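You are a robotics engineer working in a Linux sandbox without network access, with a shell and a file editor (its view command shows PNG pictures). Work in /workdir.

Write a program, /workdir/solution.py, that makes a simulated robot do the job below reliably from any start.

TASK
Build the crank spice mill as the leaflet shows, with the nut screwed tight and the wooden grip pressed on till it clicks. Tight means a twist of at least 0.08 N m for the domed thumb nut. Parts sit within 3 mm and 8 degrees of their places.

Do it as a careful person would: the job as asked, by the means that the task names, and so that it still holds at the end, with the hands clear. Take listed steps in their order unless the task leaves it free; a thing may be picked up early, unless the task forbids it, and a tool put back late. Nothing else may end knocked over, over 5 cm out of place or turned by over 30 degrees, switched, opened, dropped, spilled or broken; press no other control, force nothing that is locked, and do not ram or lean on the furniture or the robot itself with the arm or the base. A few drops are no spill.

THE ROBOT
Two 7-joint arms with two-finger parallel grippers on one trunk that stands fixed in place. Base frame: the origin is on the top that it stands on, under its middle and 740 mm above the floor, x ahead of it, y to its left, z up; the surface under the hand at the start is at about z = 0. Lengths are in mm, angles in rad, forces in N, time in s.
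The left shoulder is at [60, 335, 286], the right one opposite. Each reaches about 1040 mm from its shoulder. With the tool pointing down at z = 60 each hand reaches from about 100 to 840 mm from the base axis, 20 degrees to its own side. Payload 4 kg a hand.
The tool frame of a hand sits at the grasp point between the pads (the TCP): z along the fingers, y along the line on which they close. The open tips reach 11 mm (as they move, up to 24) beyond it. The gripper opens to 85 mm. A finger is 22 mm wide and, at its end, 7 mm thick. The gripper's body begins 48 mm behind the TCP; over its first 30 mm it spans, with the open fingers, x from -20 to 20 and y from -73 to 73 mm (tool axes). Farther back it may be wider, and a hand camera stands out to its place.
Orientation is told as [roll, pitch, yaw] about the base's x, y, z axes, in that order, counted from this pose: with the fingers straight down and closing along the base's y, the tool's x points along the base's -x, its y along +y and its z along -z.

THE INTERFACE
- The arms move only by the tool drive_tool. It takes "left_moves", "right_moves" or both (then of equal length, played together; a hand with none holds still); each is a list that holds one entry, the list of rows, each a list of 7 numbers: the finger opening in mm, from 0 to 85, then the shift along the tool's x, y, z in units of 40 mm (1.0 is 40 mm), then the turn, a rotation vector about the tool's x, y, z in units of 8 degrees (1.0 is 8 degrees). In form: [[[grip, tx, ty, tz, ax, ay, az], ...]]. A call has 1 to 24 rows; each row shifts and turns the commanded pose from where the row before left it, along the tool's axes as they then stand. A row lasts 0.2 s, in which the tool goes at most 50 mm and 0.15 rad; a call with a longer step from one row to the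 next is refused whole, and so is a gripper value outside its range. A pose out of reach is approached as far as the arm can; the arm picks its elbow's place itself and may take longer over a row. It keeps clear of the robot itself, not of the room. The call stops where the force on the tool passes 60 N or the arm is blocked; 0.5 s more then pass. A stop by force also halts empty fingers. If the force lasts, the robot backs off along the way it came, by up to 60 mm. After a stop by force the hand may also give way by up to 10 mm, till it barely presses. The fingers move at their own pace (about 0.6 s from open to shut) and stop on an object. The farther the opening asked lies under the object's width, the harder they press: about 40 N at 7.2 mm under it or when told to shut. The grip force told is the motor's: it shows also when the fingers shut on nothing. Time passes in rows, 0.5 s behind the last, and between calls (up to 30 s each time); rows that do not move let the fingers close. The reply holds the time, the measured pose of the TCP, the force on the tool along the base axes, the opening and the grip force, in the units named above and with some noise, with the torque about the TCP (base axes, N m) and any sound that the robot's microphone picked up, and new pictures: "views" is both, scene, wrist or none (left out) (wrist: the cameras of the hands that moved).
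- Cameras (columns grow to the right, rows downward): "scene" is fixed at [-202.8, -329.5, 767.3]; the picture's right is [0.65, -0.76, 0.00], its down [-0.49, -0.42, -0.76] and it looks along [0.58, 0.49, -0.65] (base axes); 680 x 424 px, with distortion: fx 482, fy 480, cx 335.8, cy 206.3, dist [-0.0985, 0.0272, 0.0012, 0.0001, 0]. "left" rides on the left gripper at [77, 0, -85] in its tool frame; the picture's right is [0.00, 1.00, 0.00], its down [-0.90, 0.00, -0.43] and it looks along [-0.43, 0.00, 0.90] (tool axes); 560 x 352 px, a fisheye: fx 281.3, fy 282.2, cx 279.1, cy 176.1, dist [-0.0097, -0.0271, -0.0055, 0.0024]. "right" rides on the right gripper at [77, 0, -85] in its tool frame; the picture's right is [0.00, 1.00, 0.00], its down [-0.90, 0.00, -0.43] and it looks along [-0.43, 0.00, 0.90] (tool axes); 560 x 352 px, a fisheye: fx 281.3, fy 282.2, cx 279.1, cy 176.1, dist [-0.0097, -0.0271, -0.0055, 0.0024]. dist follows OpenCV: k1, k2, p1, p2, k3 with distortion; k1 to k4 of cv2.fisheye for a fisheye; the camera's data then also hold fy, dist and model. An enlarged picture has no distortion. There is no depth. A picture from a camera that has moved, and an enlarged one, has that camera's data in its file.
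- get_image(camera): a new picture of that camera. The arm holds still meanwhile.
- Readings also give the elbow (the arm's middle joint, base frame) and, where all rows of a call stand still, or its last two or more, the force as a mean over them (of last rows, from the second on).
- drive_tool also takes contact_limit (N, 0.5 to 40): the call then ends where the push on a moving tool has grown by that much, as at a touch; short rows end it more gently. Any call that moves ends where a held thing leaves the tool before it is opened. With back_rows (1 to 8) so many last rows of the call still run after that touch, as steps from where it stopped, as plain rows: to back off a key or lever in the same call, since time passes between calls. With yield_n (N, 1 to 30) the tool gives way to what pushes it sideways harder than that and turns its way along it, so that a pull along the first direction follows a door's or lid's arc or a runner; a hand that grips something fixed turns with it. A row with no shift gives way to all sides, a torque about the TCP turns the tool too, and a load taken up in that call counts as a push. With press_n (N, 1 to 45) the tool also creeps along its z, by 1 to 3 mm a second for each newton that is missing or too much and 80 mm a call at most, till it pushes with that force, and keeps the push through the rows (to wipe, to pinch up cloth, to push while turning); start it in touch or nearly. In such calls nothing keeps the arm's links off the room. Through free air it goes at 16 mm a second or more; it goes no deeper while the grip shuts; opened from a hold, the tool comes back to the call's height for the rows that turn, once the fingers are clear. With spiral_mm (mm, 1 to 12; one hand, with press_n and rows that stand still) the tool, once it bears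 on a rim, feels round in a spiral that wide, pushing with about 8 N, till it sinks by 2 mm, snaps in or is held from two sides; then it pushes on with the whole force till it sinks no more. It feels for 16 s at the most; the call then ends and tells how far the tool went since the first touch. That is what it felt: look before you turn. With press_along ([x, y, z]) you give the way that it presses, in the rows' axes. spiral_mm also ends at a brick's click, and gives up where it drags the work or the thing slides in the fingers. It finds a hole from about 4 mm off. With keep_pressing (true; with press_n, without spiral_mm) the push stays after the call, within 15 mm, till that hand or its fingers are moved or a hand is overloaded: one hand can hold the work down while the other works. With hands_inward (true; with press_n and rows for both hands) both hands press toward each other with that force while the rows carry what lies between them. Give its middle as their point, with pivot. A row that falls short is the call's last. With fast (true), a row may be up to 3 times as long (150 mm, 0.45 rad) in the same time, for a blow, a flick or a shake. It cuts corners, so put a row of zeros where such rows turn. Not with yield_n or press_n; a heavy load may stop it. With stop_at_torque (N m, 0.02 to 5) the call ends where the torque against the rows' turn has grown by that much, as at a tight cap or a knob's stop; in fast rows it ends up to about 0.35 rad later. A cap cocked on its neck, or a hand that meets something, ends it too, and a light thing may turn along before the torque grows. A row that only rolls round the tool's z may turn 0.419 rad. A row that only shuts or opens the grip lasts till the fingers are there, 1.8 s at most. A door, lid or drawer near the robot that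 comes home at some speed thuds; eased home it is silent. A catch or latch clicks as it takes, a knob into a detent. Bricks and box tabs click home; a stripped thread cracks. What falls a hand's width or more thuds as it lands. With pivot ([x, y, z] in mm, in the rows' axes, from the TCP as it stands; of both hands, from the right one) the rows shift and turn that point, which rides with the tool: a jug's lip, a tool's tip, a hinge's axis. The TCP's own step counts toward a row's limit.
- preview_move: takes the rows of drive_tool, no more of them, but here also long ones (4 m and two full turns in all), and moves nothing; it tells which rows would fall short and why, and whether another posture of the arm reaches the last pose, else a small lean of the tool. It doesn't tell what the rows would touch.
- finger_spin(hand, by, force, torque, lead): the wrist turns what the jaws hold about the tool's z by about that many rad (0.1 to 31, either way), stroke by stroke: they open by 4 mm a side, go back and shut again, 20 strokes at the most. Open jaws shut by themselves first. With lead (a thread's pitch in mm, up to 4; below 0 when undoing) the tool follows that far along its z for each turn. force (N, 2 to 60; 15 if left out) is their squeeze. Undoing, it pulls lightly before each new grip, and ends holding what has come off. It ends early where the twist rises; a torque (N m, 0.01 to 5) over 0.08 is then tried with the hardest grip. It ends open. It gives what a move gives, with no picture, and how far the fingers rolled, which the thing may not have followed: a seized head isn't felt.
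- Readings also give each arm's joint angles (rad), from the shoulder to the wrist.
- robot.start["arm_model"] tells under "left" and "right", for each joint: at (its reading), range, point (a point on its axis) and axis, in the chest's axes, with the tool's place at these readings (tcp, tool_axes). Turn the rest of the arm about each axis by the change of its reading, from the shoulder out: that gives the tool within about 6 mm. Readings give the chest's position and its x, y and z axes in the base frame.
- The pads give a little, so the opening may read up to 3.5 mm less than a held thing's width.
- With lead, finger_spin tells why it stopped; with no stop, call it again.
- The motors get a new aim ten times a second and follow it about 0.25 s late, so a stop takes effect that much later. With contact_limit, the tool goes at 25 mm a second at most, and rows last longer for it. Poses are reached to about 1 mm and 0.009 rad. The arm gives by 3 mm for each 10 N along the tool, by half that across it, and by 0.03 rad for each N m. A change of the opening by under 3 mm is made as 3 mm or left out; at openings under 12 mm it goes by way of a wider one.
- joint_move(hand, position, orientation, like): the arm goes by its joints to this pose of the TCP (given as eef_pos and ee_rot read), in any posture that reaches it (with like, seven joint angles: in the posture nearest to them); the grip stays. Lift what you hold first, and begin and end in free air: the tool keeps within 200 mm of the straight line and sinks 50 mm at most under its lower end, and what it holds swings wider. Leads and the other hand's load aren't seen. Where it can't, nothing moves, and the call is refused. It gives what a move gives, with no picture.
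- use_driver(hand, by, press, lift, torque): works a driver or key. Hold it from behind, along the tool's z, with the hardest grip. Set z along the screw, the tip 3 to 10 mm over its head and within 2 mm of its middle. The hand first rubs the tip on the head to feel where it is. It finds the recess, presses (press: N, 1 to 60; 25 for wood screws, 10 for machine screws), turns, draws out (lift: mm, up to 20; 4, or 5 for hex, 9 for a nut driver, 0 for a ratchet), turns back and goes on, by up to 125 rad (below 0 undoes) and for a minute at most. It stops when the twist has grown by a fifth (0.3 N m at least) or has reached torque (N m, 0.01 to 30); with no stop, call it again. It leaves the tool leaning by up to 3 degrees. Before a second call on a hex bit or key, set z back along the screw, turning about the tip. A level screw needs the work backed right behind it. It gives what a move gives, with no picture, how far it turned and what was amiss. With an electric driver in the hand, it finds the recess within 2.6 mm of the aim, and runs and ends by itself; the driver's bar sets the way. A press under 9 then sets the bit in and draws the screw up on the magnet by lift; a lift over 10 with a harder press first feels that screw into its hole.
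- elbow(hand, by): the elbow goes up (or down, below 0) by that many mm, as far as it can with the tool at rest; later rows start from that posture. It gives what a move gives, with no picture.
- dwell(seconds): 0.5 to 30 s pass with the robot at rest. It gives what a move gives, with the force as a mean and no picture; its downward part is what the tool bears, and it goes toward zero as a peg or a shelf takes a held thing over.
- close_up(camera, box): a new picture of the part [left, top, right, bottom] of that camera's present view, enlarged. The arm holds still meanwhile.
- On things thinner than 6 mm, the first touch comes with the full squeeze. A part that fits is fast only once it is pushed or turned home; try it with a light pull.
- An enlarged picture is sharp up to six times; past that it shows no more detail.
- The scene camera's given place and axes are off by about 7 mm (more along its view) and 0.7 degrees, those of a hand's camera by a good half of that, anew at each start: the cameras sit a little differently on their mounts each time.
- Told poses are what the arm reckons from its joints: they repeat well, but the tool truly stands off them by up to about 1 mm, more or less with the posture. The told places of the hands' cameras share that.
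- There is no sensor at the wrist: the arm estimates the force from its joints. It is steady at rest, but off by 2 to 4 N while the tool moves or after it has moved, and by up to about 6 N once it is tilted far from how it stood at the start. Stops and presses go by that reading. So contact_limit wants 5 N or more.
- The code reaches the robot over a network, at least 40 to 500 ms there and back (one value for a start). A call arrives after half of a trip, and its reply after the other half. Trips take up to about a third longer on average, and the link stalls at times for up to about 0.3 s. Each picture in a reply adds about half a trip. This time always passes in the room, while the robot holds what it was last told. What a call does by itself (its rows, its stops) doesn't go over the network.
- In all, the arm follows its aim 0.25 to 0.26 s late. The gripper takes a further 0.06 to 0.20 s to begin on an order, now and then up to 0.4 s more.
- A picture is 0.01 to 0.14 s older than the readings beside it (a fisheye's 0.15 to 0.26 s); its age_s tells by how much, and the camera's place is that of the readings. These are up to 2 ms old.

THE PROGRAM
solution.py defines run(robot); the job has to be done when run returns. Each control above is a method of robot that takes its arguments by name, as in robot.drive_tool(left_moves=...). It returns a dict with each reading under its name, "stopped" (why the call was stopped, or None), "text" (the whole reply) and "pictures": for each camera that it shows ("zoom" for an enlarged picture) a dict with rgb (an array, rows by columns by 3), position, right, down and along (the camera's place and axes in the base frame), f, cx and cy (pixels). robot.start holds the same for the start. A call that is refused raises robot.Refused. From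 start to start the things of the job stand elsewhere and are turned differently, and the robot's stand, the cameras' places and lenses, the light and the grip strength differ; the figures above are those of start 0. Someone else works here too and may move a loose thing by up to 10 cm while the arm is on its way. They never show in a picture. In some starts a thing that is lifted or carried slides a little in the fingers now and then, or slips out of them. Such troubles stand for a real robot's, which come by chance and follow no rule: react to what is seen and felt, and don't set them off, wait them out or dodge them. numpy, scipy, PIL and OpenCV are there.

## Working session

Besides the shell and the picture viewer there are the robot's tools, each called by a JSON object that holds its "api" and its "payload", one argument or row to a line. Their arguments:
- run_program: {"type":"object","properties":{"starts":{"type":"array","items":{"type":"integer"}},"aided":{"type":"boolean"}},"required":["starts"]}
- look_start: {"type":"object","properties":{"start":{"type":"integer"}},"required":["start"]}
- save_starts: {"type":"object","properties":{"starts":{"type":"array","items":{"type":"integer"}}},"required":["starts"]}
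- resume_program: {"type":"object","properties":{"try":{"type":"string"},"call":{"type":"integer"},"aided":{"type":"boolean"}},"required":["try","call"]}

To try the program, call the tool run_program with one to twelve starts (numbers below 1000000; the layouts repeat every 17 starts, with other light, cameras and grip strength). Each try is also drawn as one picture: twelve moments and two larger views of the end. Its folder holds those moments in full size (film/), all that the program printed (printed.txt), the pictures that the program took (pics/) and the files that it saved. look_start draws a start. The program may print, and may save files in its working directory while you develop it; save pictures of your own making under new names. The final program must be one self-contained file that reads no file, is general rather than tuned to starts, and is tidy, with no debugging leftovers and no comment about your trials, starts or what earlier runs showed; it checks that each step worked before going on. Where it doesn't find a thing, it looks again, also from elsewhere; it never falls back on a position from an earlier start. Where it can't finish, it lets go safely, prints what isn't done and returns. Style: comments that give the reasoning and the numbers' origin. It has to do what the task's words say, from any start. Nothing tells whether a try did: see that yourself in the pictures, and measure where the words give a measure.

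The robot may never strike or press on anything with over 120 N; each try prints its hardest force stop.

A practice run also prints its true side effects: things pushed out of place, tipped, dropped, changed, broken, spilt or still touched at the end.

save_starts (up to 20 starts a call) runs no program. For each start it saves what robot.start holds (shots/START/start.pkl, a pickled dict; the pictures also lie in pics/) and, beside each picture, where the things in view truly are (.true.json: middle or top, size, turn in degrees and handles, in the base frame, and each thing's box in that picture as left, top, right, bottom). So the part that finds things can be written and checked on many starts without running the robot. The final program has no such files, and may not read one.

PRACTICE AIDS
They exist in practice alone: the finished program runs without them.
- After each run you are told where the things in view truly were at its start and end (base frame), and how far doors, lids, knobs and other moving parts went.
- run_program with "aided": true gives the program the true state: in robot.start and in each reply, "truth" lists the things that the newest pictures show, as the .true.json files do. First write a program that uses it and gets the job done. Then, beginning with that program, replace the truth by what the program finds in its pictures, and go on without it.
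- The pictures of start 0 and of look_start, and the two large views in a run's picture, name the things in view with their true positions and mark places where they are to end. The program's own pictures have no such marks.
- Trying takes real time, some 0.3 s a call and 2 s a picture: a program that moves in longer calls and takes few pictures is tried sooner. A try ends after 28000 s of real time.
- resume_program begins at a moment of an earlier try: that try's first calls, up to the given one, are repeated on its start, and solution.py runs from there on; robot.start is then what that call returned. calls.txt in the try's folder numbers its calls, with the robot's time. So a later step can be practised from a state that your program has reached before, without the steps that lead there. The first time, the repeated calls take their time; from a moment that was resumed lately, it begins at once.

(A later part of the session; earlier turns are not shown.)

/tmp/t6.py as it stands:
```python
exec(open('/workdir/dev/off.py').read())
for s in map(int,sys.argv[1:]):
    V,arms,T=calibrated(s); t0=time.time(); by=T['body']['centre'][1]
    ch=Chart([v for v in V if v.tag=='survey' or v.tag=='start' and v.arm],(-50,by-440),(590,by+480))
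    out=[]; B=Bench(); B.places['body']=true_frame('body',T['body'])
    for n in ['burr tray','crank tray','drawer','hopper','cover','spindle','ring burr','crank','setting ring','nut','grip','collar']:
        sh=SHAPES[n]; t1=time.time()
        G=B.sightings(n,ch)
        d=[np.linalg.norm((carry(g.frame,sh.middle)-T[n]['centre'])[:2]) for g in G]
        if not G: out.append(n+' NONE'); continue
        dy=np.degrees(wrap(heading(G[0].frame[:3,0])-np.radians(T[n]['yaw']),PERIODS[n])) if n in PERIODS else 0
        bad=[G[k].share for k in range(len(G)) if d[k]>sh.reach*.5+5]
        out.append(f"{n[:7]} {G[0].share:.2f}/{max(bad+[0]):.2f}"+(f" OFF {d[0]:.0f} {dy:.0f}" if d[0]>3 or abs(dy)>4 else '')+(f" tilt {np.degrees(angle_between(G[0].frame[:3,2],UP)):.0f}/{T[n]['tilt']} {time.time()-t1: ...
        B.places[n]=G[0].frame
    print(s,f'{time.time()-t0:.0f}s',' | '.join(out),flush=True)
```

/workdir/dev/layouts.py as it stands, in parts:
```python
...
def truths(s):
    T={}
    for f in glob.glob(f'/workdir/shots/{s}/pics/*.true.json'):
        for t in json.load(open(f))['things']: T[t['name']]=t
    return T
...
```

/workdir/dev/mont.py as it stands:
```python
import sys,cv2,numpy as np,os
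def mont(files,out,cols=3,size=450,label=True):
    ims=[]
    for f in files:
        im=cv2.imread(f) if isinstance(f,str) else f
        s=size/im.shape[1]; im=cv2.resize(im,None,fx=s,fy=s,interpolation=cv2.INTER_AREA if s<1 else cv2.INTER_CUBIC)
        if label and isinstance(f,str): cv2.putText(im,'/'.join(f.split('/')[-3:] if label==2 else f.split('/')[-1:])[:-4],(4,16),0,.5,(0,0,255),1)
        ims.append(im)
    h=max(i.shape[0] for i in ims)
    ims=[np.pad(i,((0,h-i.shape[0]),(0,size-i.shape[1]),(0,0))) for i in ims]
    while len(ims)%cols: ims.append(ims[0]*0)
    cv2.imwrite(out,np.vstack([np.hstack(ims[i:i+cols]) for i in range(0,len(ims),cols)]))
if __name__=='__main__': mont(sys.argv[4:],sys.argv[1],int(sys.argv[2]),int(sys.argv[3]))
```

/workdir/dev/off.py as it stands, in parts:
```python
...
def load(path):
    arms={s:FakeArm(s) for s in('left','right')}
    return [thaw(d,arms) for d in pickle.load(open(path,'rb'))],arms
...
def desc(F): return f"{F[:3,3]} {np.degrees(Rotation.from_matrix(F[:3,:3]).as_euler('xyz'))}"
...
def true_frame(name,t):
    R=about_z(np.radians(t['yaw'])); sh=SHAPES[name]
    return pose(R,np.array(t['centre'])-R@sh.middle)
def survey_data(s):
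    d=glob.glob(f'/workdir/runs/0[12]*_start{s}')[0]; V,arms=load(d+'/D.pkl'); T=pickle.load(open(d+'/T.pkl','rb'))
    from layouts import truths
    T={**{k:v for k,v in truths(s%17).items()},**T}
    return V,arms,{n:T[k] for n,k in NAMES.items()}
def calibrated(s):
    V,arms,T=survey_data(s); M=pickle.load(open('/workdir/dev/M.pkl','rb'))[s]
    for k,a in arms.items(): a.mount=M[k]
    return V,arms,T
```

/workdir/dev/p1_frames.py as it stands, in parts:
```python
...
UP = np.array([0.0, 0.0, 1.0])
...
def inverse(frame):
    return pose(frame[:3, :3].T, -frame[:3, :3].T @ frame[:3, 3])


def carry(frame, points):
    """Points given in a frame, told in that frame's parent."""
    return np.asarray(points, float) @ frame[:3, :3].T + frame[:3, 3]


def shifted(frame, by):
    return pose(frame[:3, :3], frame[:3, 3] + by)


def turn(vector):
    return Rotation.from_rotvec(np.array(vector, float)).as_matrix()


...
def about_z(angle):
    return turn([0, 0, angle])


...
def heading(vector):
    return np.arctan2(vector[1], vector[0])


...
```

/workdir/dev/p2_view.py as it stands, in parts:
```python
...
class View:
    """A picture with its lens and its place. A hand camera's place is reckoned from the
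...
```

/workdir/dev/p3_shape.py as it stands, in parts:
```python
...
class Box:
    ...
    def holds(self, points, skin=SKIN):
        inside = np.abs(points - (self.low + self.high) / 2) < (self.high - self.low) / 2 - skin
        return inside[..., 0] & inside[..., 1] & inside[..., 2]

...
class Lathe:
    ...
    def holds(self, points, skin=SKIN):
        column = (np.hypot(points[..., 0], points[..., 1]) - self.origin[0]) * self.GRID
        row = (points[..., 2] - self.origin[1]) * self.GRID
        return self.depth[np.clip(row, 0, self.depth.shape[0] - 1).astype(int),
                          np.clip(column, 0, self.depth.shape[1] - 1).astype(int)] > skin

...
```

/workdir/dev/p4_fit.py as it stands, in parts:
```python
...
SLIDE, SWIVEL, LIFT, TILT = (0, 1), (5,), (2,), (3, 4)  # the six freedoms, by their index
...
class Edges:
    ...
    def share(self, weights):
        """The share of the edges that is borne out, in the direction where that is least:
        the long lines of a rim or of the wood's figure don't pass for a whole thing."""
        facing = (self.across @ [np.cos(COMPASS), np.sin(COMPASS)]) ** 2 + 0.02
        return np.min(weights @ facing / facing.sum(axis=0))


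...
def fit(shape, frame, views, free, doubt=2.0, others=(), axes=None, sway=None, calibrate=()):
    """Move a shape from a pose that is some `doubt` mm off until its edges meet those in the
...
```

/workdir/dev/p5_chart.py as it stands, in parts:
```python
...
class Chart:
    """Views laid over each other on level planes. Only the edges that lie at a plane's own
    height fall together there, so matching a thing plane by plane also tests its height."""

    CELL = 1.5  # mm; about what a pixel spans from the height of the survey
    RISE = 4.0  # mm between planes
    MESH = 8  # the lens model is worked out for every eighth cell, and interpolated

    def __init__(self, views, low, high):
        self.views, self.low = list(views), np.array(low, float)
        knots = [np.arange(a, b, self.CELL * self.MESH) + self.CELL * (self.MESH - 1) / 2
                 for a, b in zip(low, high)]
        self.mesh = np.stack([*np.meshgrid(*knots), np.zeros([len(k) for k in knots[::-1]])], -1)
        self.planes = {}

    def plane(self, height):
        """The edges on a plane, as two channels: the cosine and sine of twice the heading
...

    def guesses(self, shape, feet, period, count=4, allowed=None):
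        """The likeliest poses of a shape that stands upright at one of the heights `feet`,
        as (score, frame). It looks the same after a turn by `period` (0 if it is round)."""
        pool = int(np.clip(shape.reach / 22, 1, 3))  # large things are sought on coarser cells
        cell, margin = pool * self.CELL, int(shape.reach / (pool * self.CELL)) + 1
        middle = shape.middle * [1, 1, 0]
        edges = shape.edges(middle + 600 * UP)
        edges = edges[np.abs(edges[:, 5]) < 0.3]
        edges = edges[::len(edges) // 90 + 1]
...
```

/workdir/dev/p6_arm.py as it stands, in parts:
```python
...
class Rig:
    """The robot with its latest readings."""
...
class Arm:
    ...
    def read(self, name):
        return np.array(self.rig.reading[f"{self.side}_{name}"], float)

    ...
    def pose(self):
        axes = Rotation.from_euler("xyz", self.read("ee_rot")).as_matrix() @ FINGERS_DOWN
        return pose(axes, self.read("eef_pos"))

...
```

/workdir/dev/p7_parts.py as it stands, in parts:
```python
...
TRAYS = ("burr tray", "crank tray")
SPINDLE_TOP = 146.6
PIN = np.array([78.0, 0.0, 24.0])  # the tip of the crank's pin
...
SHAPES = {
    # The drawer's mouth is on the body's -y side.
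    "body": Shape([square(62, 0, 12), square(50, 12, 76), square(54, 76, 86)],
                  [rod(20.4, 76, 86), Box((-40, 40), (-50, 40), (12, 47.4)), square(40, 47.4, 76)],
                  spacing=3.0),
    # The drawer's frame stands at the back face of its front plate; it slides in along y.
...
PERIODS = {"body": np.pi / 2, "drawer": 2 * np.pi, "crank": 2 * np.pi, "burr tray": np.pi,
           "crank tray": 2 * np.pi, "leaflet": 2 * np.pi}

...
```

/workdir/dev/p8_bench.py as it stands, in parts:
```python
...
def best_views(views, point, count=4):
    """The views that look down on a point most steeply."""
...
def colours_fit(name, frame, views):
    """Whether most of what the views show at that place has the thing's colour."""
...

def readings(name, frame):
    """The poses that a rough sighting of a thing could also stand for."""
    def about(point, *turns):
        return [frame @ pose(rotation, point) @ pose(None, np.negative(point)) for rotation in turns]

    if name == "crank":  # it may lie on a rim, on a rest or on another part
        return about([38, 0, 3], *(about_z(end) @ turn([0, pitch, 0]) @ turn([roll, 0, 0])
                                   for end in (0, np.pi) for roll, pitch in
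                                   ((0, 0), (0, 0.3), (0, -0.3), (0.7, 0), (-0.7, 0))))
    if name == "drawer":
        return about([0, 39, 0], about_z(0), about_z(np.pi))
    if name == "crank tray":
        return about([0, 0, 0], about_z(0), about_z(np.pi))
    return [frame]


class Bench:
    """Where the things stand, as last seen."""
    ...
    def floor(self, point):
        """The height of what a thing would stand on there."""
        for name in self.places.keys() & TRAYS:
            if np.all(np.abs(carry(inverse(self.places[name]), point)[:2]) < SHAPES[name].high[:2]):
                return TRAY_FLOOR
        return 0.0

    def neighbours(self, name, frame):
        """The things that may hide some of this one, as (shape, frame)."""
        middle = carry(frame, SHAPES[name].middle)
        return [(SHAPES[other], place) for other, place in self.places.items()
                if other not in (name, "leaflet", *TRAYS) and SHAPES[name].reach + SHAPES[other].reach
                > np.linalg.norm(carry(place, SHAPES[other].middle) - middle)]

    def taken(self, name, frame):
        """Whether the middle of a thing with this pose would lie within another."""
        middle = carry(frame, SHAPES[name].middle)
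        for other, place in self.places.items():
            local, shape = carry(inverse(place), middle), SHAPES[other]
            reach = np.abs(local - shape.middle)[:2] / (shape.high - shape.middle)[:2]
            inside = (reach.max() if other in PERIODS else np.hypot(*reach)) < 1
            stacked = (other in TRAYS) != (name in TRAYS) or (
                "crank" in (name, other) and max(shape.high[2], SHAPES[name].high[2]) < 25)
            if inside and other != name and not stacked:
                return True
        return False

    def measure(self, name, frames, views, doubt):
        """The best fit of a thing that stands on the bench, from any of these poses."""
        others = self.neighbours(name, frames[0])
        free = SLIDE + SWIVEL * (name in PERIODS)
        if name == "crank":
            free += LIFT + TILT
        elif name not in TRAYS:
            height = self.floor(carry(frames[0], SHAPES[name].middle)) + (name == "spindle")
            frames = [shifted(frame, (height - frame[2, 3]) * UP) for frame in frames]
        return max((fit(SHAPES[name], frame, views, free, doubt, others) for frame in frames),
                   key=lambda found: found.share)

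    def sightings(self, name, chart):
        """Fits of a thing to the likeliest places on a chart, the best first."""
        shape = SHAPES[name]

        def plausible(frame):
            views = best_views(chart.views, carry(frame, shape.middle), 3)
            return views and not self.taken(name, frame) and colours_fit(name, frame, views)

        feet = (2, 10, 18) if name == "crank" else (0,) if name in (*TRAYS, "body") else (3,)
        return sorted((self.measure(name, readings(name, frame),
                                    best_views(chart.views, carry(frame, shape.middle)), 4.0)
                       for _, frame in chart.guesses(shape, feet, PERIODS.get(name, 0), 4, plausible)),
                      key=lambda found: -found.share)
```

```bash
cd /workdir; python3 - <<'E'
def sub(f,a,b):
    s=open(f).read(); assert a in s,(f,a); open(f,'w').write(s.replace(a,b))
s=open('dev/p5_chart.py').read()
a=s.index("    def guesses")
s=s[:a]+'''    def guesses(self, shape, stances, period):
        """Likely poses of a shape as (score, frame), the best first. The stances tell how it
        may lie on the bench; it looks the same after a turn by `period` (0 if it is round)."""
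        pool = int(np.clip(shape.reach / 22, 1, 3))  # large things are sought on coarser cells
        cell, margin = pool * self.CELL, int(shape.reach / (pool * self.CELL)) + 1

        @functools.cache
        def pooled(height):
            small = cv2.resize(self.plane(height), None, fx=1 / pool, fy=1 / pool,
                               interpolation=cv2.INTER_AREA)
            return [np.pad(channel, margin) for channel in cv2.split(small)]

        def scores(frame):
            edges = shape.edges(carry(inverse(frame), 600 * UP))
            points, directions = carry(frame, edges[:, :3]), edges[:, 3:] @ frame[:3, :3].T
            lying = np.flatnonzero(np.abs(directions[:, 2]) < 0.5)
            lying = lying[::len(lying) // 90 + 1]
            total = 0
            for point, direction in zip(points[lying], directions[lying]):
                cos, sin = pooled(round(point[2] / self.RISE) * self.RISE)
                column, row = np.round(point[:2] / cell).astype(int) + margin
                window = np.s_[row:row + len(cos) - 2 * margin,
                               column:column + len(cos[0]) - 2 * margin]
                twice = 2 * heading(direction) + np.pi
                total += cv2.addWeighted(cos[window], np.cos(twice), sin[window], np.sin(twice), 0)
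            return total / len(lying)

        tried = [pose(about_z(yaw)) @ shifted(stance, carry(stance, shape.middle) * [-1, -1, 0])
                 for stance in stances for yaw in np.arange(0, period or 0.01, 2.5 / margin)]
        best, which = -1, 0
        for k, score in enumerate(map(scores, tried)):
            best, which = np.maximum(score, best), np.where(score > best, k, which)
        peaks = np.argwhere((best >= cv2.dilate(best, np.ones((7, 7)))) & (best > 0.1))
        for row, column in sorted(peaks, key=lambda peak: -best[tuple(peak)])[:150]:
            place = self.low + np.array([column, row]) * cell + (cell - self.CELL) / 2
            yield float(best[row, column]), shifted(tried[which[row, column]], [*place, 0])

'''
open('dev/p5_chart.py','w').write(s)
s=open('dev/p8_bench.py').read()
a=s.index('    def taken'); b=s.index('    def measure')
s=s[:a]+'''    def taken(self, name, frame):
        """Whether a thing with this pose would lie within another."""
        points = carry(frame, SHAPES[name].top)
        if name in TRAYS:
            return np.mean([self.floor(point) > 0 for point in points[::20]]) > 0.1
        return any(np.mean(shape.holds(carry(inverse(place), points))) > 0.15
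                   for shape, place in self.neighbours(name, frame))

'''+s[b:]
a=s.index('    def sightings')
s=s[:a]+'''    def sightings(self, name, chart):
        """Fits of a thing to the four likeliest places on a chart, the best first."""
        shape, found = SHAPES[name], []
        for score, frame in chart.guesses(shape, stances(name), PERIODS.get(name, 0)):
            views = best_views(chart.views, carry(frame, shape.middle))
            if views and not self.taken(name, frame) and colours_fit(name, frame, views):
                sighting = self.measure(name, readings(name, frame), views, 4.0)
                if not self.taken(name, sighting.frame):
                    found.append((score + sighting.share, sighting))
            if len(found) == 4:
                break
        return [sighting for _, sighting in sorted(found, key=lambda entry: -entry[0])]

'''
s=s.replace('''def readings(''','''def stances(name):
    """The ways in which a thing may lie on the bench."""
    if name == "crank":  # flat, across something, or with either end up on a rim
        return [pose(turn([0, pitch, 0]), height * UP)
                for height, pitch in ((2, 0), (13, 0), (2, -0.3), (18, 0.25))]
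    return [pose(None, 0 * UP if name in ("body", "leaflet", *TRAYS) else 3 * UP)]


def readings(''').replace("return about([0, 39, 0], about_z(0), about_z(np.pi))","return [frame, *about([0, 36, 0], about_z(np.pi)), *about([0, 42, 0], about_z(np.pi))]")
open('dev/p8_bench.py','w').write(s)
E
OMP_NUM_THREADS=1 python3 /tmp/t6.py 17 18 19 20 21 22 23 24 25 > /tmp/o1 2>&1 & OMP_NUM_THREADS=1 python3 /tmp/t6.py 26 27 28 29 30 31 32 33 > /tmp/o2 2>&1; wait; cat /tmp/o1 /tmp/o2
```

```text
numpy/_core/fromnumeric.py:3860: RuntimeWarning: Mean of empty slice.
  return _methods._mean(a, axis=axis, dtype=dtype,
numpy/_core/_methods.py:144: RuntimeWarning: invalid value encountered in scalar divide
  ret = ret.dtype.type(ret / rcount)
17 28s burr tr 0.46/0.35 | crank t 0.53/0.25 | drawer 0.62/0.09 | hopper 0.44/0.25 | cover 0.66/0.20 | spindle 0.53/0.20 | ring bu 0.65/0.23 | crank 0.48/0.34 tilt 24/23 14s | setting 0.65/0.24 | nut 0.48/0.27 | grip 0.58/0.27 | collar 0.53/0.32
18 28s burr tr 0.45/0.28 | crank t 0.50/0.00 | drawer 0.55/0.19 | hopper 0.34/0.21 | cover 0.55/0.23 | spindle 0.44/0.23 | ring bu 0.49/0.23 | crank 0.53/0.22 tilt 1/6 14s | setting 0.54/0.28 | nut 0.42/0.27 | grip 0.45/0.24 | collar 0.79/0.79 OFF 400 0
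19 29s burr tr 0.51/0.40 | crank t 0.49/0.27 OFF 2 180 | drawer 0.62/0.25 | hopper 0.39/0.26 | cover 0.71/0.21 | spindle 0.52/0.24 | ring bu 0.67/0.21 | crank 0.54/0.31 tilt 2/0 16s | setting 0.67/0.18 | nut 0.56/0.23 | grip 0.52/0.25 | collar 0.49/0.44
20 28s burr tr 0.52/0.38 | crank t 0.54/0.35 | drawer 0.60/0.19 | hopper 0.46/0.27 | cover 0.70/0.24 | spindle 0.51/0.27 | ring bu 0.61/0.27 | crank 0.63/0.25 tilt 2/0 14s | setting 0.62/0.23 | nut 0.54/0.26 | grip 0.41/0.28 | collar 0.57/0.39
21 28s burr tr 0.54/0.37 | crank t 0.54/0.00 | drawer 0.57/0.28 | hopper 0.46/0.27 | cover 0.72/0.22 | spindle 0.55/0.21 | ring bu 0.62/0.29 | crank 0.57/0.33 tilt 3/0 14s | setting 0.58/0.29 | nut 0.55/0.32 | grip 0.48/0.29 | collar 0.94/0.94 OFF 364 0
22 28s burr tr 0.45/0.31 | crank t 0.50/0.27 | drawer 0.55/0.23 | hopper 0.42/0.23 | cover 0.72/0.29 | spindle 0.54/0.22 | ring bu 0.42/0.29 | crank 0.60/0.35 tilt 45/46 15s | setting 0.62/0.29 | nut 0.42/0.25 | grip 0.45/0.31 | collar 0.54/0.74
23 27s burr tr 0.50/0.33 | crank t 0.48/0.00 | drawer 0.59/0.26 | hopper 0.41/0.25 | cover 0.68/0.23 | spindle 0.49/0.29 | ring bu 0.61/0.23 | crank 0.67/0.27 tilt 2/0 14s | setting 0.62/0.27 | nut 0.54/0.28 | grip 0.48/0.30 | collar 0.44/0.65
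24 27s burr tr 0.51/0.30 | crank t 0.49/0.00 | drawer 0.60/0.21 | hopper 0.39/0.21 | cover 0.65/0.22 | spindle 0.53/0.17 | ring bu 0.67/0.27 | crank 0.49/0.36 tilt 16/20 13s | setting 0.62/0.27 | nut 0.47/0.22 | grip 0.51/0.25 | collar 0.97/0.97 OFF 370 0
25 27s burr tr 0.46/0.32 | crank t 0.50/0.25 | drawer 0.52/0.20 | hopper 0.31/0.21 OFF 3 0 | cover 0.57/0.21 | spindle 0.46/0.29 | ring bu 0.47/0.26 | crank 0.57/0.32 tilt 2/0 14s | setting 0.58/0.22 | nut 0.42/0.23 | grip 0.48/0.22 | collar 0.51/0.47
numpy/_core/fromnumeric.py:3860: RuntimeWarning: Mean of empty slice.
  return _methods._mean(a, axis=axis, dtype=dtype,
numpy/_core/_methods.py:144: RuntimeWarning: invalid value encountered in scalar divide
  ret = ret.dtype.type(ret / rcount)
26 30s burr tr 0.48/0.36 | crank t 0.53/0.26 | drawer 0.57/0.21 | hopper 0.42/0.21 | cover 0.67/0.20 | spindle 0.50/0.22 | ring bu 0.62/0.15 | crank 0.57/0.31 tilt 13/12 16s | setting 0.62/0.24 | nut 0.45/0.30 | grip 0.47/0.28 | collar 0.49/0.47
27 28s burr tr 0.48/0.32 | crank t 0.45/0.27 OFF 0 180 | drawer 0.61/0.20 | hopper 0.43/0.22 | cover 0.68/0.27 | spindle 0.52/0.27 | ring bu 0.60/0.26 | crank 0.56/0.32 tilt 12/2 15s | setting 0.59/0.31 | nut 0.52/0.22 | grip 0.52/0.25 | collar 0.50/0.51
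28 30s burr tr 0.43/0.28 | crank t 0.49/0.26 | drawer 0.57/0.24 | hopper 0.37/0.27 | cover 0.69/0.24 | spindle 0.52/0.17 | ring bu 0.59/0.24 | crank 0.55/0.34 tilt 2/0 16s | setting 0.62/0.23 | nut 0.45/0.21 | grip 0.46/0.26 | collar 0.45/0.48
29 28s burr tr 0.52/0.29 | crank t 0.48/0.27 | drawer 0.62/0.22 | hopper 0.43/0.21 | cover 0.61/0.27 | spindle 0.49/0.21 | ring bu 0.62/0.25 | crank 0.59/0.19 tilt 7/0 15s | setting 0.58/0.27 | nut 0.48/0.28 | grip 0.54/0.23 | collar 0.56/0.49
30 28s burr tr 0.51/0.41 OFF 3 -0 | crank t 0.53/0.00 | drawer 0.64/0.23 | hopper 0.44/0.25 | cover 0.68/0.19 | spindle 0.51/0.23 | ring bu 0.64/0.25 | crank 0.60/0.27 tilt 3/0 15s | setting 0.61/0.25 | nut 0.48/0.19 | grip 0.44/0.17 | collar 0.46/0.36
31 29s burr tr 0.45/0.35 OFF 4 -0 | crank t 0.48/0.27 OFF 3 -0 | drawer 0.56/0.19 | hopper 0.42/0.20 | cover 0.69/0.22 | spindle 0.44/0.20 | ring bu 0.59/0.19 | crank 0.62/0.34 tilt 4/0 15s | setting 0.63/0.19 | nut 0.47/0.25 | grip 0.38/0.26 | collar 0.46/0.59
32 29s burr tr 0.48/0.34 | crank t 0.56/0.33 | drawer 0.58/0.20 | hopper 0.38/0.24 | cover 0.71/0.22 | spindle 0.44/0.22 | ring bu 0.58/0.29 | crank 0.62/0.31 tilt 1/0 14s | setting 0.67/0.28 | nut 0.49/0.29 | grip 0.38/0.25 | collar 0.54/0.45
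33 27s burr tr 0.46/0.29 | crank t 0.53/0.28 | drawer 0.62/0.22 | hopper 0.41/0.24 | cover 0.69/0.27 | spindle 0.55/0.24 | ring bu 0.56/0.24 | crank 0.63/0.26 tilt 13/0 14s | setting 0.69/0.33 | nut 0.47/0.25 | grip 0.51/0.27 | collar 0.75/0.75 OFF 432 0
```

```bash
cd /workdir; python3 - <<'E'
def sub(f,a,b):
    s=open(f).read(); assert a in s,(f,a); open(f,'w').write(s.replace(a,b))
sub('dev/p4_fit.py','return np.min(weights @ facing / facing.sum(axis=0))','return np.min(weights @ facing / (facing.sum(axis=0) + 2))  # a few points prove little')
sub('dev/p8_bench.py','''        points = carry(frame, SHAPES[name].top)
        if name in TRAYS:
            return np.mean([self.floor(point) > 0 for point in points[::20]]) > 0.1
        return any(np.mean(shape.holds(carry(inverse(place), points))) > 0.15
''','''        if name in FURNITURE:
            return np.mean([self.floor(at) > 0 for at in carry(frame, SHAPES[name].cloud[::20])]) > 0.1
        points = carry(frame, SHAPES[name].top)
        return any(np.mean(shape.holds(carry(inverse(place), points))) > 0.15
''')
sub('dev/p8_bench.py','''    return [pose(None, 0 * UP if name in ("body", "leaflet", *TRAYS) else 3 * UP)]''','''    if name in FURNITURE:  # half a turn on from here, these face the robot
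        return [pose(about_z(np.pi))]
    return [pose(None, 0 * UP if name == "body" else 3 * UP)]''')
sub('dev/p8_bench.py','''    if name == "crank tray":
        return about([0, 0, 0], about_z(0), about_z(np.pi))
''','')
sub('dev/p8_bench.py','if other not in (name, "leaflet", *TRAYS) and','if other not in (name, *FURNITURE) and')
sub('dev/p8_bench.py','elif name not in TRAYS:','elif name not in FURNITURE:')
sub('dev/p7_parts.py','SPINDLE_TOP =','FURNITURE = (*TRAYS, "leaflet")\nSPINDLE_TOP =')
sub('dev/p7_parts.py','"crank tray": 2 * np.pi, "leaflet": 2 * np.pi}','"crank tray": np.pi, "leaflet": np.pi}')
E
cat > /tmp/t8.py <<'E'
exec(open('/workdir/dev/off.py').read())
for s in map(int,sys.argv[1:]):
    V,arms,T=calibrated(s); t0=time.time(); by=T['body']['centre'][1]
    ch=Chart([v for v in V if v.tag=='survey' or v.tag=='start' and v.arm],(-50,by-440),(720,by+480))
    B=Bench(); B.places['body']=true_frame('body',T['body'])
    for n in TRAYS: B.places[n]=B.sightings(n,ch)[0].frame
    F=true_frame('leaflet',T['leaflet']); print(s,T['leaflet']['centre'],T['leaflet']['yaw'],T['leaflet']['size'],desc(B.places['crank tray']))
    for sc,g in list(ch.guesses(SHAPES['leaflet'],stances('leaflet'),np.pi))[:2]: print('  g',round(sc,2),desc(g))
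    for g in B.sightings('leaflet',ch)[:2]: print('   ',desc(g.frame),g.shares)
E
OMP_NUM_THREADS=1 python3 /tmp/t8.py 17 18 22 27 29
```

```text
17 [624.0, 164.0, 133.0] -90.0 [420.0, 193.0, 265.0] [338.17 -28.99   0.  ] [  0.     0.   -93.61]
  g 0.32 [176.66 344.05   0.  ] [   0.      0.   -100.97]
  g 0.31 [194.16 404.14   0.  ] [  0.    0.  -98.5]
    [ 356.7  -325.01    0.  ] [ 0.    0.   -1.85] [0.09 0.08 0.21 0.2 ]
    [ 252.74 -321.23   -0.  ] [ 0.    0.   -2.01] [0.21 0.15 0.09 0.18]
18 [640.0, -129.0, 133.0] -88.0 [420.0, 193.0, 265.0] [ 323.6  -352.55    0.  ] [  0.     0.   -85.52]
  g 0.28 [310.56 -17.6    0.  ] [  0.     0.   -86.15]
  g 0.27 [306.06  40.9    0.  ] [  0.     0.   -86.15]
    [ 544.87 -132.81   -0.  ] [  0.     0.   -87.56] [0.46 0.69 0.65 0.35]
    [ 548.84 -223.72    0.  ] [  0.     0.   -87.37] [0.25 0.44]
22 [542.0, 194.0, 133.0] -91.0 [420.0, 193.0, 265.0] [274.76 -35.9    0.  ] [  0.   0. -90.]
  g 0.26 [211.54 209.76   0.  ] [  0.     0.   -93.56]
  g 0.26 [126.04  38.76   0.  ] [  0.     0.   -93.56]
    [446.37 187.15   0.  ] [  0.     0.   -91.51] [0.11 0.5  0.4  0.61]
    [448.78 282.59   0.  ] [  0.     0.   -91.44] [0.27 0.29 0.46 0.41]
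27 [632.0, -129.0, 133.0] -92.0 [420.0, 193.0, 265.0] [ 359.35 -352.62    0.  ] [  0.     0.   -88.69]
  g 0.27 [ 310.42 -205.69    0.  ] [  0.     0.   -91.09]
  g 0.26 [ 395.93 -402.15    0.  ] [  0.     0.   -88.62]
    [ 536.24 -126.43    0.  ] [  0.     0.   -91.79] [0.55 0.45 0.43 0.55]
    [ 535.63 -144.73    0.  ] [  0.     0.   -91.73] [0.28 0.39 0.4  0.19]
29 [590.0, 204.0, 133.0] -90.0 [420.0, 193.0, 265.0] [325.74  15.68   0.  ] [  0.     0.   -90.05]
  g 0.28 [238.83 492.95   0.  ] [  0.     0.   -83.68]
  g 0.28 [243.06 455.4    0.  ] [  0.     0.   -86.15]
    [494.8  204.05   0.  ] [  0.     0.   -89.91] [0.45 0.6  0.38 0.62]
    [486.25 114.17   0.  ] [  0.    0.  -92.8] [0.19 0.22 0.23 0.39]
```

```bash
cd /workdir; python3 - <<'E'
def sub(f,a,b):
    s=open(f).read(); assert a in s,(f,a); open(f,'w').write(s.replace(a,b))
sub('dev/p5_chart.py','lying = np.flatnonzero(np.abs(directions[:, 2]) < 0.5)','lying = np.flatnonzero((np.abs(directions[:, 2]) < 0.92) & (points[:, 2] < self.TOP))')
sub('dev/p5_chart.py','    MESH = 8','    TOP = 90.0  # higher edges lie too near the cameras to be in several views\n    MESH = 8')
E
OMP_NUM_THREADS=1 python3 /tmp/t8.py 17 18 22 27 29 | cut -c1-150
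```

```text
17 [624.0, 164.0, 133.0] -90.0 [420.0, 193.0, 265.0] [338.17 -28.99   0.  ] [  0.     0.   -93.61]
  g 0.46 [526.42 165.81   0.  ] [  0.     0.   -91.09]
  g 0.38 [319.43  69.14   0.  ] [ 0.    0.   -4.66]
    [527.82 162.91   0.  ] [  0.     0.   -89.98] [0.49 0.43 0.35 0.57]
    [318.91  70.21   0.  ] [ 0.   0.  -4.2] [0.38 0.11 0.35 0.25]
18 [640.0, -129.0, 133.0] -88.0 [420.0, 193.0, 265.0] [ 323.6  -352.55    0.  ] [  0.     0.   -85.52]
  g 0.6 [ 544.43 -131.65    0.  ] [  0.     0.   -88.62]
  g 0.39 [ 548.93 -217.15    0.  ] [  0.     0.   -88.62]
    [ 544.87 -132.81   -0.  ] [  0.     0.   -87.56] [0.46 0.69 0.65 0.35]
    [ 548.76 -219.42    0.  ] [  0.     0.   -87.48] [0.16 0.41]
22 [542.0, 194.0, 133.0] -91.0 [420.0, 193.0, 265.0] [274.76 -35.9    0.  ] [  0.   0. -90.]
  g 0.49 [449.92 193.31   0.  ] [  0.     0.   -91.09]
  g 0.38 [436.54 -51.24   0.  ] [  0.     0.   -93.56]
    [446.07 196.3    0.  ] [  0.     0.   -91.62] [0.43 0.73 0.61 0.51]
    [434.98 -50.93   0.  ] [  0.     0.   -93.72] [0.24 0.54 0.21 0.46]
27 [632.0, -129.0, 133.0] -92.0 [420.0, 193.0, 265.0] [ 359.35 -352.62    0.  ] [  0.     0.   -88.69]
  g 0.55 [ 535.42 -129.19    0.  ] [  0.     0.   -91.09]
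  g 0.38 [ 361.   -453.41    0.  ] [  0.   0. 180.]
    [ 536.24 -126.42    0.  ] [  0.     0.   -91.79] [0.55 0.45 0.43 0.55]
    [343.75   9.54   0.  ] [   0.      0.   -171.32] [0.24 0.22 0.26 0.34]
29 [590.0, 204.0, 133.0] -90.0 [420.0, 193.0, 265.0] [325.74  15.68   0.  ] [  0.     0.   -90.05]
  g 0.52 [494.93 201.85   0.  ] [  0.     0.   -88.62]
  g 0.43 [284.5  114.59   0.  ] [  0.   0. 180.]
    [494.8  204.05   0.  ] [  0.     0.   -89.91] [0.45 0.6  0.38 0.62]
    [486.24 114.13   0.  ] [  0.     0.   -92.79] [0.19 0.23 0.23 0.39]
```

```bash
cd /workdir; cat > /tmp/t9.py <<'E'
exec(open('/workdir/dev/off.py').read())
from layouts import truths
for s in map(int,sys.argv[1:]):
    if s>=17: V,arms,T=survey_data(s); V=[v for v in V if v.tag=='start']; c=T['body']['centre']
    else:
        st=pickle.load(open(f'/workdir/shots/{s}/start.pkl','rb'))
        class Rb: start=st
        rig=Rig(Rb); V=[View(st['pictures'][k],getattr(rig,k,None)) for k in('scene','left','right')]; c=truths(s)['mill body']['centre']
    t0=time.time(); out=[]
    for v in V:
        ch=Chart([v],(100,-450),(620,550)); o=[]
        for sc,g in itertools.islice(ch.guesses(SHAPES['body'],stances('body'),np.pi/2),3):
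            f=fit(SHAPES['body'],g,[v],SLIDE+SWIVEL,5); o.append((sc+f.share,sc,f.share,np.linalg.norm(f.frame[:2,3]-c[:2]),f.count))
        o.sort(reverse=True); out.append(' '.join(f'{a[1]:.2f}+{a[2]:.2f}@{a[3]:.0f}({a[4]})' for a in o[:2]))
    print(s,f'{time.time()-t0:.0f}s',' | '.join(out),flush=True)
E
OMP_NUM_THREADS=1 python3 /tmp/t9.py $(seq 0 16) > /tmp/o1 2>&1 & OMP_NUM_THREADS=1 python3 /tmp/t9.py $(seq 17 33) > /tmp/o2 2>&1; wait; cat /tmp/o1 /tmp/o2
```

```text
0 2s 0.36+0.58@17(718) 0.25+0.23@105(726) | 0.43+0.58@7(537) 0.25+0.24@62(510) | 0.44+0.53@6(700) 0.24+0.33@283(632)
1 1s 0.36+0.68@23(616) 0.25+0.39@43(629) | 0.33+0.66@2(430) 0.23+0.31@217(538) | 0.42+0.54@3(657) 0.23+0.33@247(606)
2 1s 0.47+0.61@8(549) 0.25+0.43@33(527) | 0.41+0.54@7(395) 0.20+0.25@234(621) | 0.42+0.55@1(680) 0.24+0.22@70(570)
3 1s 0.38+0.61@20(639) 0.23+0.27@265(636) | 0.51+0.51@4(448) 0.28+0.28@167(314) | 0.36+0.59@6(673) 0.26+0.24@39(575)
4 1s 0.40+0.55@25(631) 0.23+0.27@90(643) | 0.42+0.52@4(576) 0.30+0.24@234(229) | 0.39+0.55@2(443) 0.25+0.34@170(265)
5 1s 0.40+0.55@15(704) 0.23+0.30@23(704) | 0.37+0.40@6(612) 0.27+0.31@214(623) | 0.31+0.63@1(649) 0.26+0.29@199(277)
6 1s 0.34+0.53@2(644) 0.23+0.33@202(617) | 0.37+0.52@3(411) 0.25+0.30@177(384) | 0.36+0.48@4(716) 0.19+0.22@32(686)
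7 1s 0.29+0.33@270(642) 0.28+0.27@235(649) | 0.32+0.37@5(636) 0.30+0.20@279(394) | 0.46+0.59@2(486) 0.33+0.39@205(488)
8 1s 0.38+0.45@10(634) 0.20+0.25@30(632) | 0.33+0.57@2(597) 0.28+0.18@315(310) | 0.39+0.59@1(459) 0.36+0.36@224(574)
9 1s 0.42+0.57@20(636) 0.23+0.29@69(710) | 0.29+0.59@6(332) 0.19+0.24@157(450) | 0.40+0.60@6(515) 0.25+0.27@128(486)
10 1s 0.33+0.58@2(636) 0.24+0.34@572(536) | 0.33+0.47@5(440) 0.20+0.28@102(273) | 0.40+0.60@2(723) 0.24+0.25@60(713)
11 1s 0.43+0.51@3(641) 0.19+0.28@106(717) | 0.33+0.41@4(598) 0.23+0.21@273(230) | 0.42+0.47@3(530) 0.27+0.30@117(487)
12 1s 0.37+0.55@19(723) 0.21+0.25@92(721) | 0.39+0.47@5(567) 0.25+0.26@51(467) | 0.43+0.54@10(710) 0.22+0.31@72(535)
13 1s 0.39+0.58@9(530) 0.26+0.34@249(652) | 0.43+0.48@2(594) 0.27+0.25@205(313) | 0.22+0.65@4(535) 0.25+0.23@267(528)
14 1s 0.40+0.54@14(622) 0.29+0.40@213(613) | 0.38+0.62@6(367) 0.23+0.27@208(618) | 0.42+0.54@5(625) 0.27+0.27@67(663)
15 1s 0.42+0.58@2(724) 0.23+0.32@71(638) | 0.35+0.53@3(573) 0.21+0.37@306(346) | 0.43+0.54@5(532) 0.32+0.30@240(629)
16 1s 0.41+0.52@14(555) 0.24+0.32@47(551) | 0.34+0.51@5(523) 0.23+0.36@228(531) | 0.20+0.49@13(526) 0.19+0.22@396(468)
17 1s 0.35+0.55@12(629) 0.21+0.26@318(646) | 0.38+0.51@9(532) 0.22+0.27@314(340) | 0.44+0.54@6(702) 0.23+0.30@204(511)
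18 1s 0.44+0.54@13(563) 0.29+0.38@243(504) | 0.38+0.52@5(472) 0.24+0.24@207(532) | 0.41+0.51@5(635) 0.22+0.30@259(622)
19 1s 0.52+0.50@4(564) 0.31+0.36@38(563) | 0.38+0.59@2(426) 0.23+0.23@205(627) | 0.33+0.60@6(607) 0.26+0.32@80(638)
20 1s 0.38+0.44@16(633) 0.23+0.26@273(636) | 0.46+0.55@7(463) 0.28+0.29@176(314) | 0.44+0.47@6(718) 0.24+0.30@46(714)
21 1s 0.36+0.59@8(649) 0.19+0.26@46(727) | 0.44+0.65@5(490) 0.23+0.36@224(425) | 0.39+0.65@7(481) 0.31+0.33@168(231)
22 1s 0.37+0.57@10(716) 0.20+0.24@241(701) | 0.33+0.53@3(595) 0.29+0.25@205(340) | 0.36+0.57@4(499) 0.23+0.23@180(583)
23 1s 0.36+0.48@12(652) 0.23+0.31@215(629) | 0.37+0.48@5(417) 0.23+0.35@59(314) | 0.33+0.51@5(720) 0.21+0.25@99(711)
24 1s 0.30+0.51@16(626) 0.25+0.28@320(639) | 0.40+0.61@1(641) 0.29+0.27@286(232) | 0.40+0.50@3(456) 0.21+0.22@206(573)
25 2s 0.34+0.65@7(617) 0.20+0.34@144(607) | 0.25+0.54@7(452) 0.24+0.15@325(382) | 0.36+0.34@3(450) 0.30+0.30@213(561)
26 2s 0.19+0.44@32(624) 0.21+0.25@53(621) | 0.32+0.49@4(397) 0.24+0.31@160(382) | 0.38+0.63@6(490) 0.23+0.24@65(509)
27 1s 0.30+0.47@14(628) 0.22+0.27@295(639) | 0.42+0.50@6(430) 0.27+0.28@98(230) | 0.40+0.52@8(720) 0.19+0.25@42(650)
28 1s 0.37+0.54@24(654) 0.24+0.32@359(611) | 0.31+0.52@3(626) 0.25+0.26@278(203) | 0.43+0.55@3(502) 0.31+0.25@115(401)
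29 1s 0.48+0.55@6(714) 0.26+0.29@176(717) | 0.39+0.57@4(601) 0.21+0.28@43(497) | 0.45+0.57@6(696) 0.29+0.22@217(447)
30 2s 0.35+0.56@14(514) 0.22+0.32@30(510) | 0.40+0.62@4(555) 0.25+0.30@205(343) | 0.37+0.49@15(714) 0.24+0.23@278(539)
31 1s 0.45+0.55@20(561) 0.34+0.57@202(505) | 0.42+0.51@6(387) 0.24+0.28@185(389) | 0.21+0.66@1(503) 0.20+0.31@66(436)
32 1s 0.45+0.55@9(577) 0.32+0.33@317(632) | 0.35+0.66@5(437) 0.25+0.22@41(506) | 0.34+0.56@6(450) 0.28+0.27@228(390)
33 1s 0.41+0.56@11(578) 0.25+0.31@59(560) | 0.37+0.50@3(475) 0.24+0.30@65(272) | 0.44+0.70@2(715) 0.24+0.29@400(508)
```

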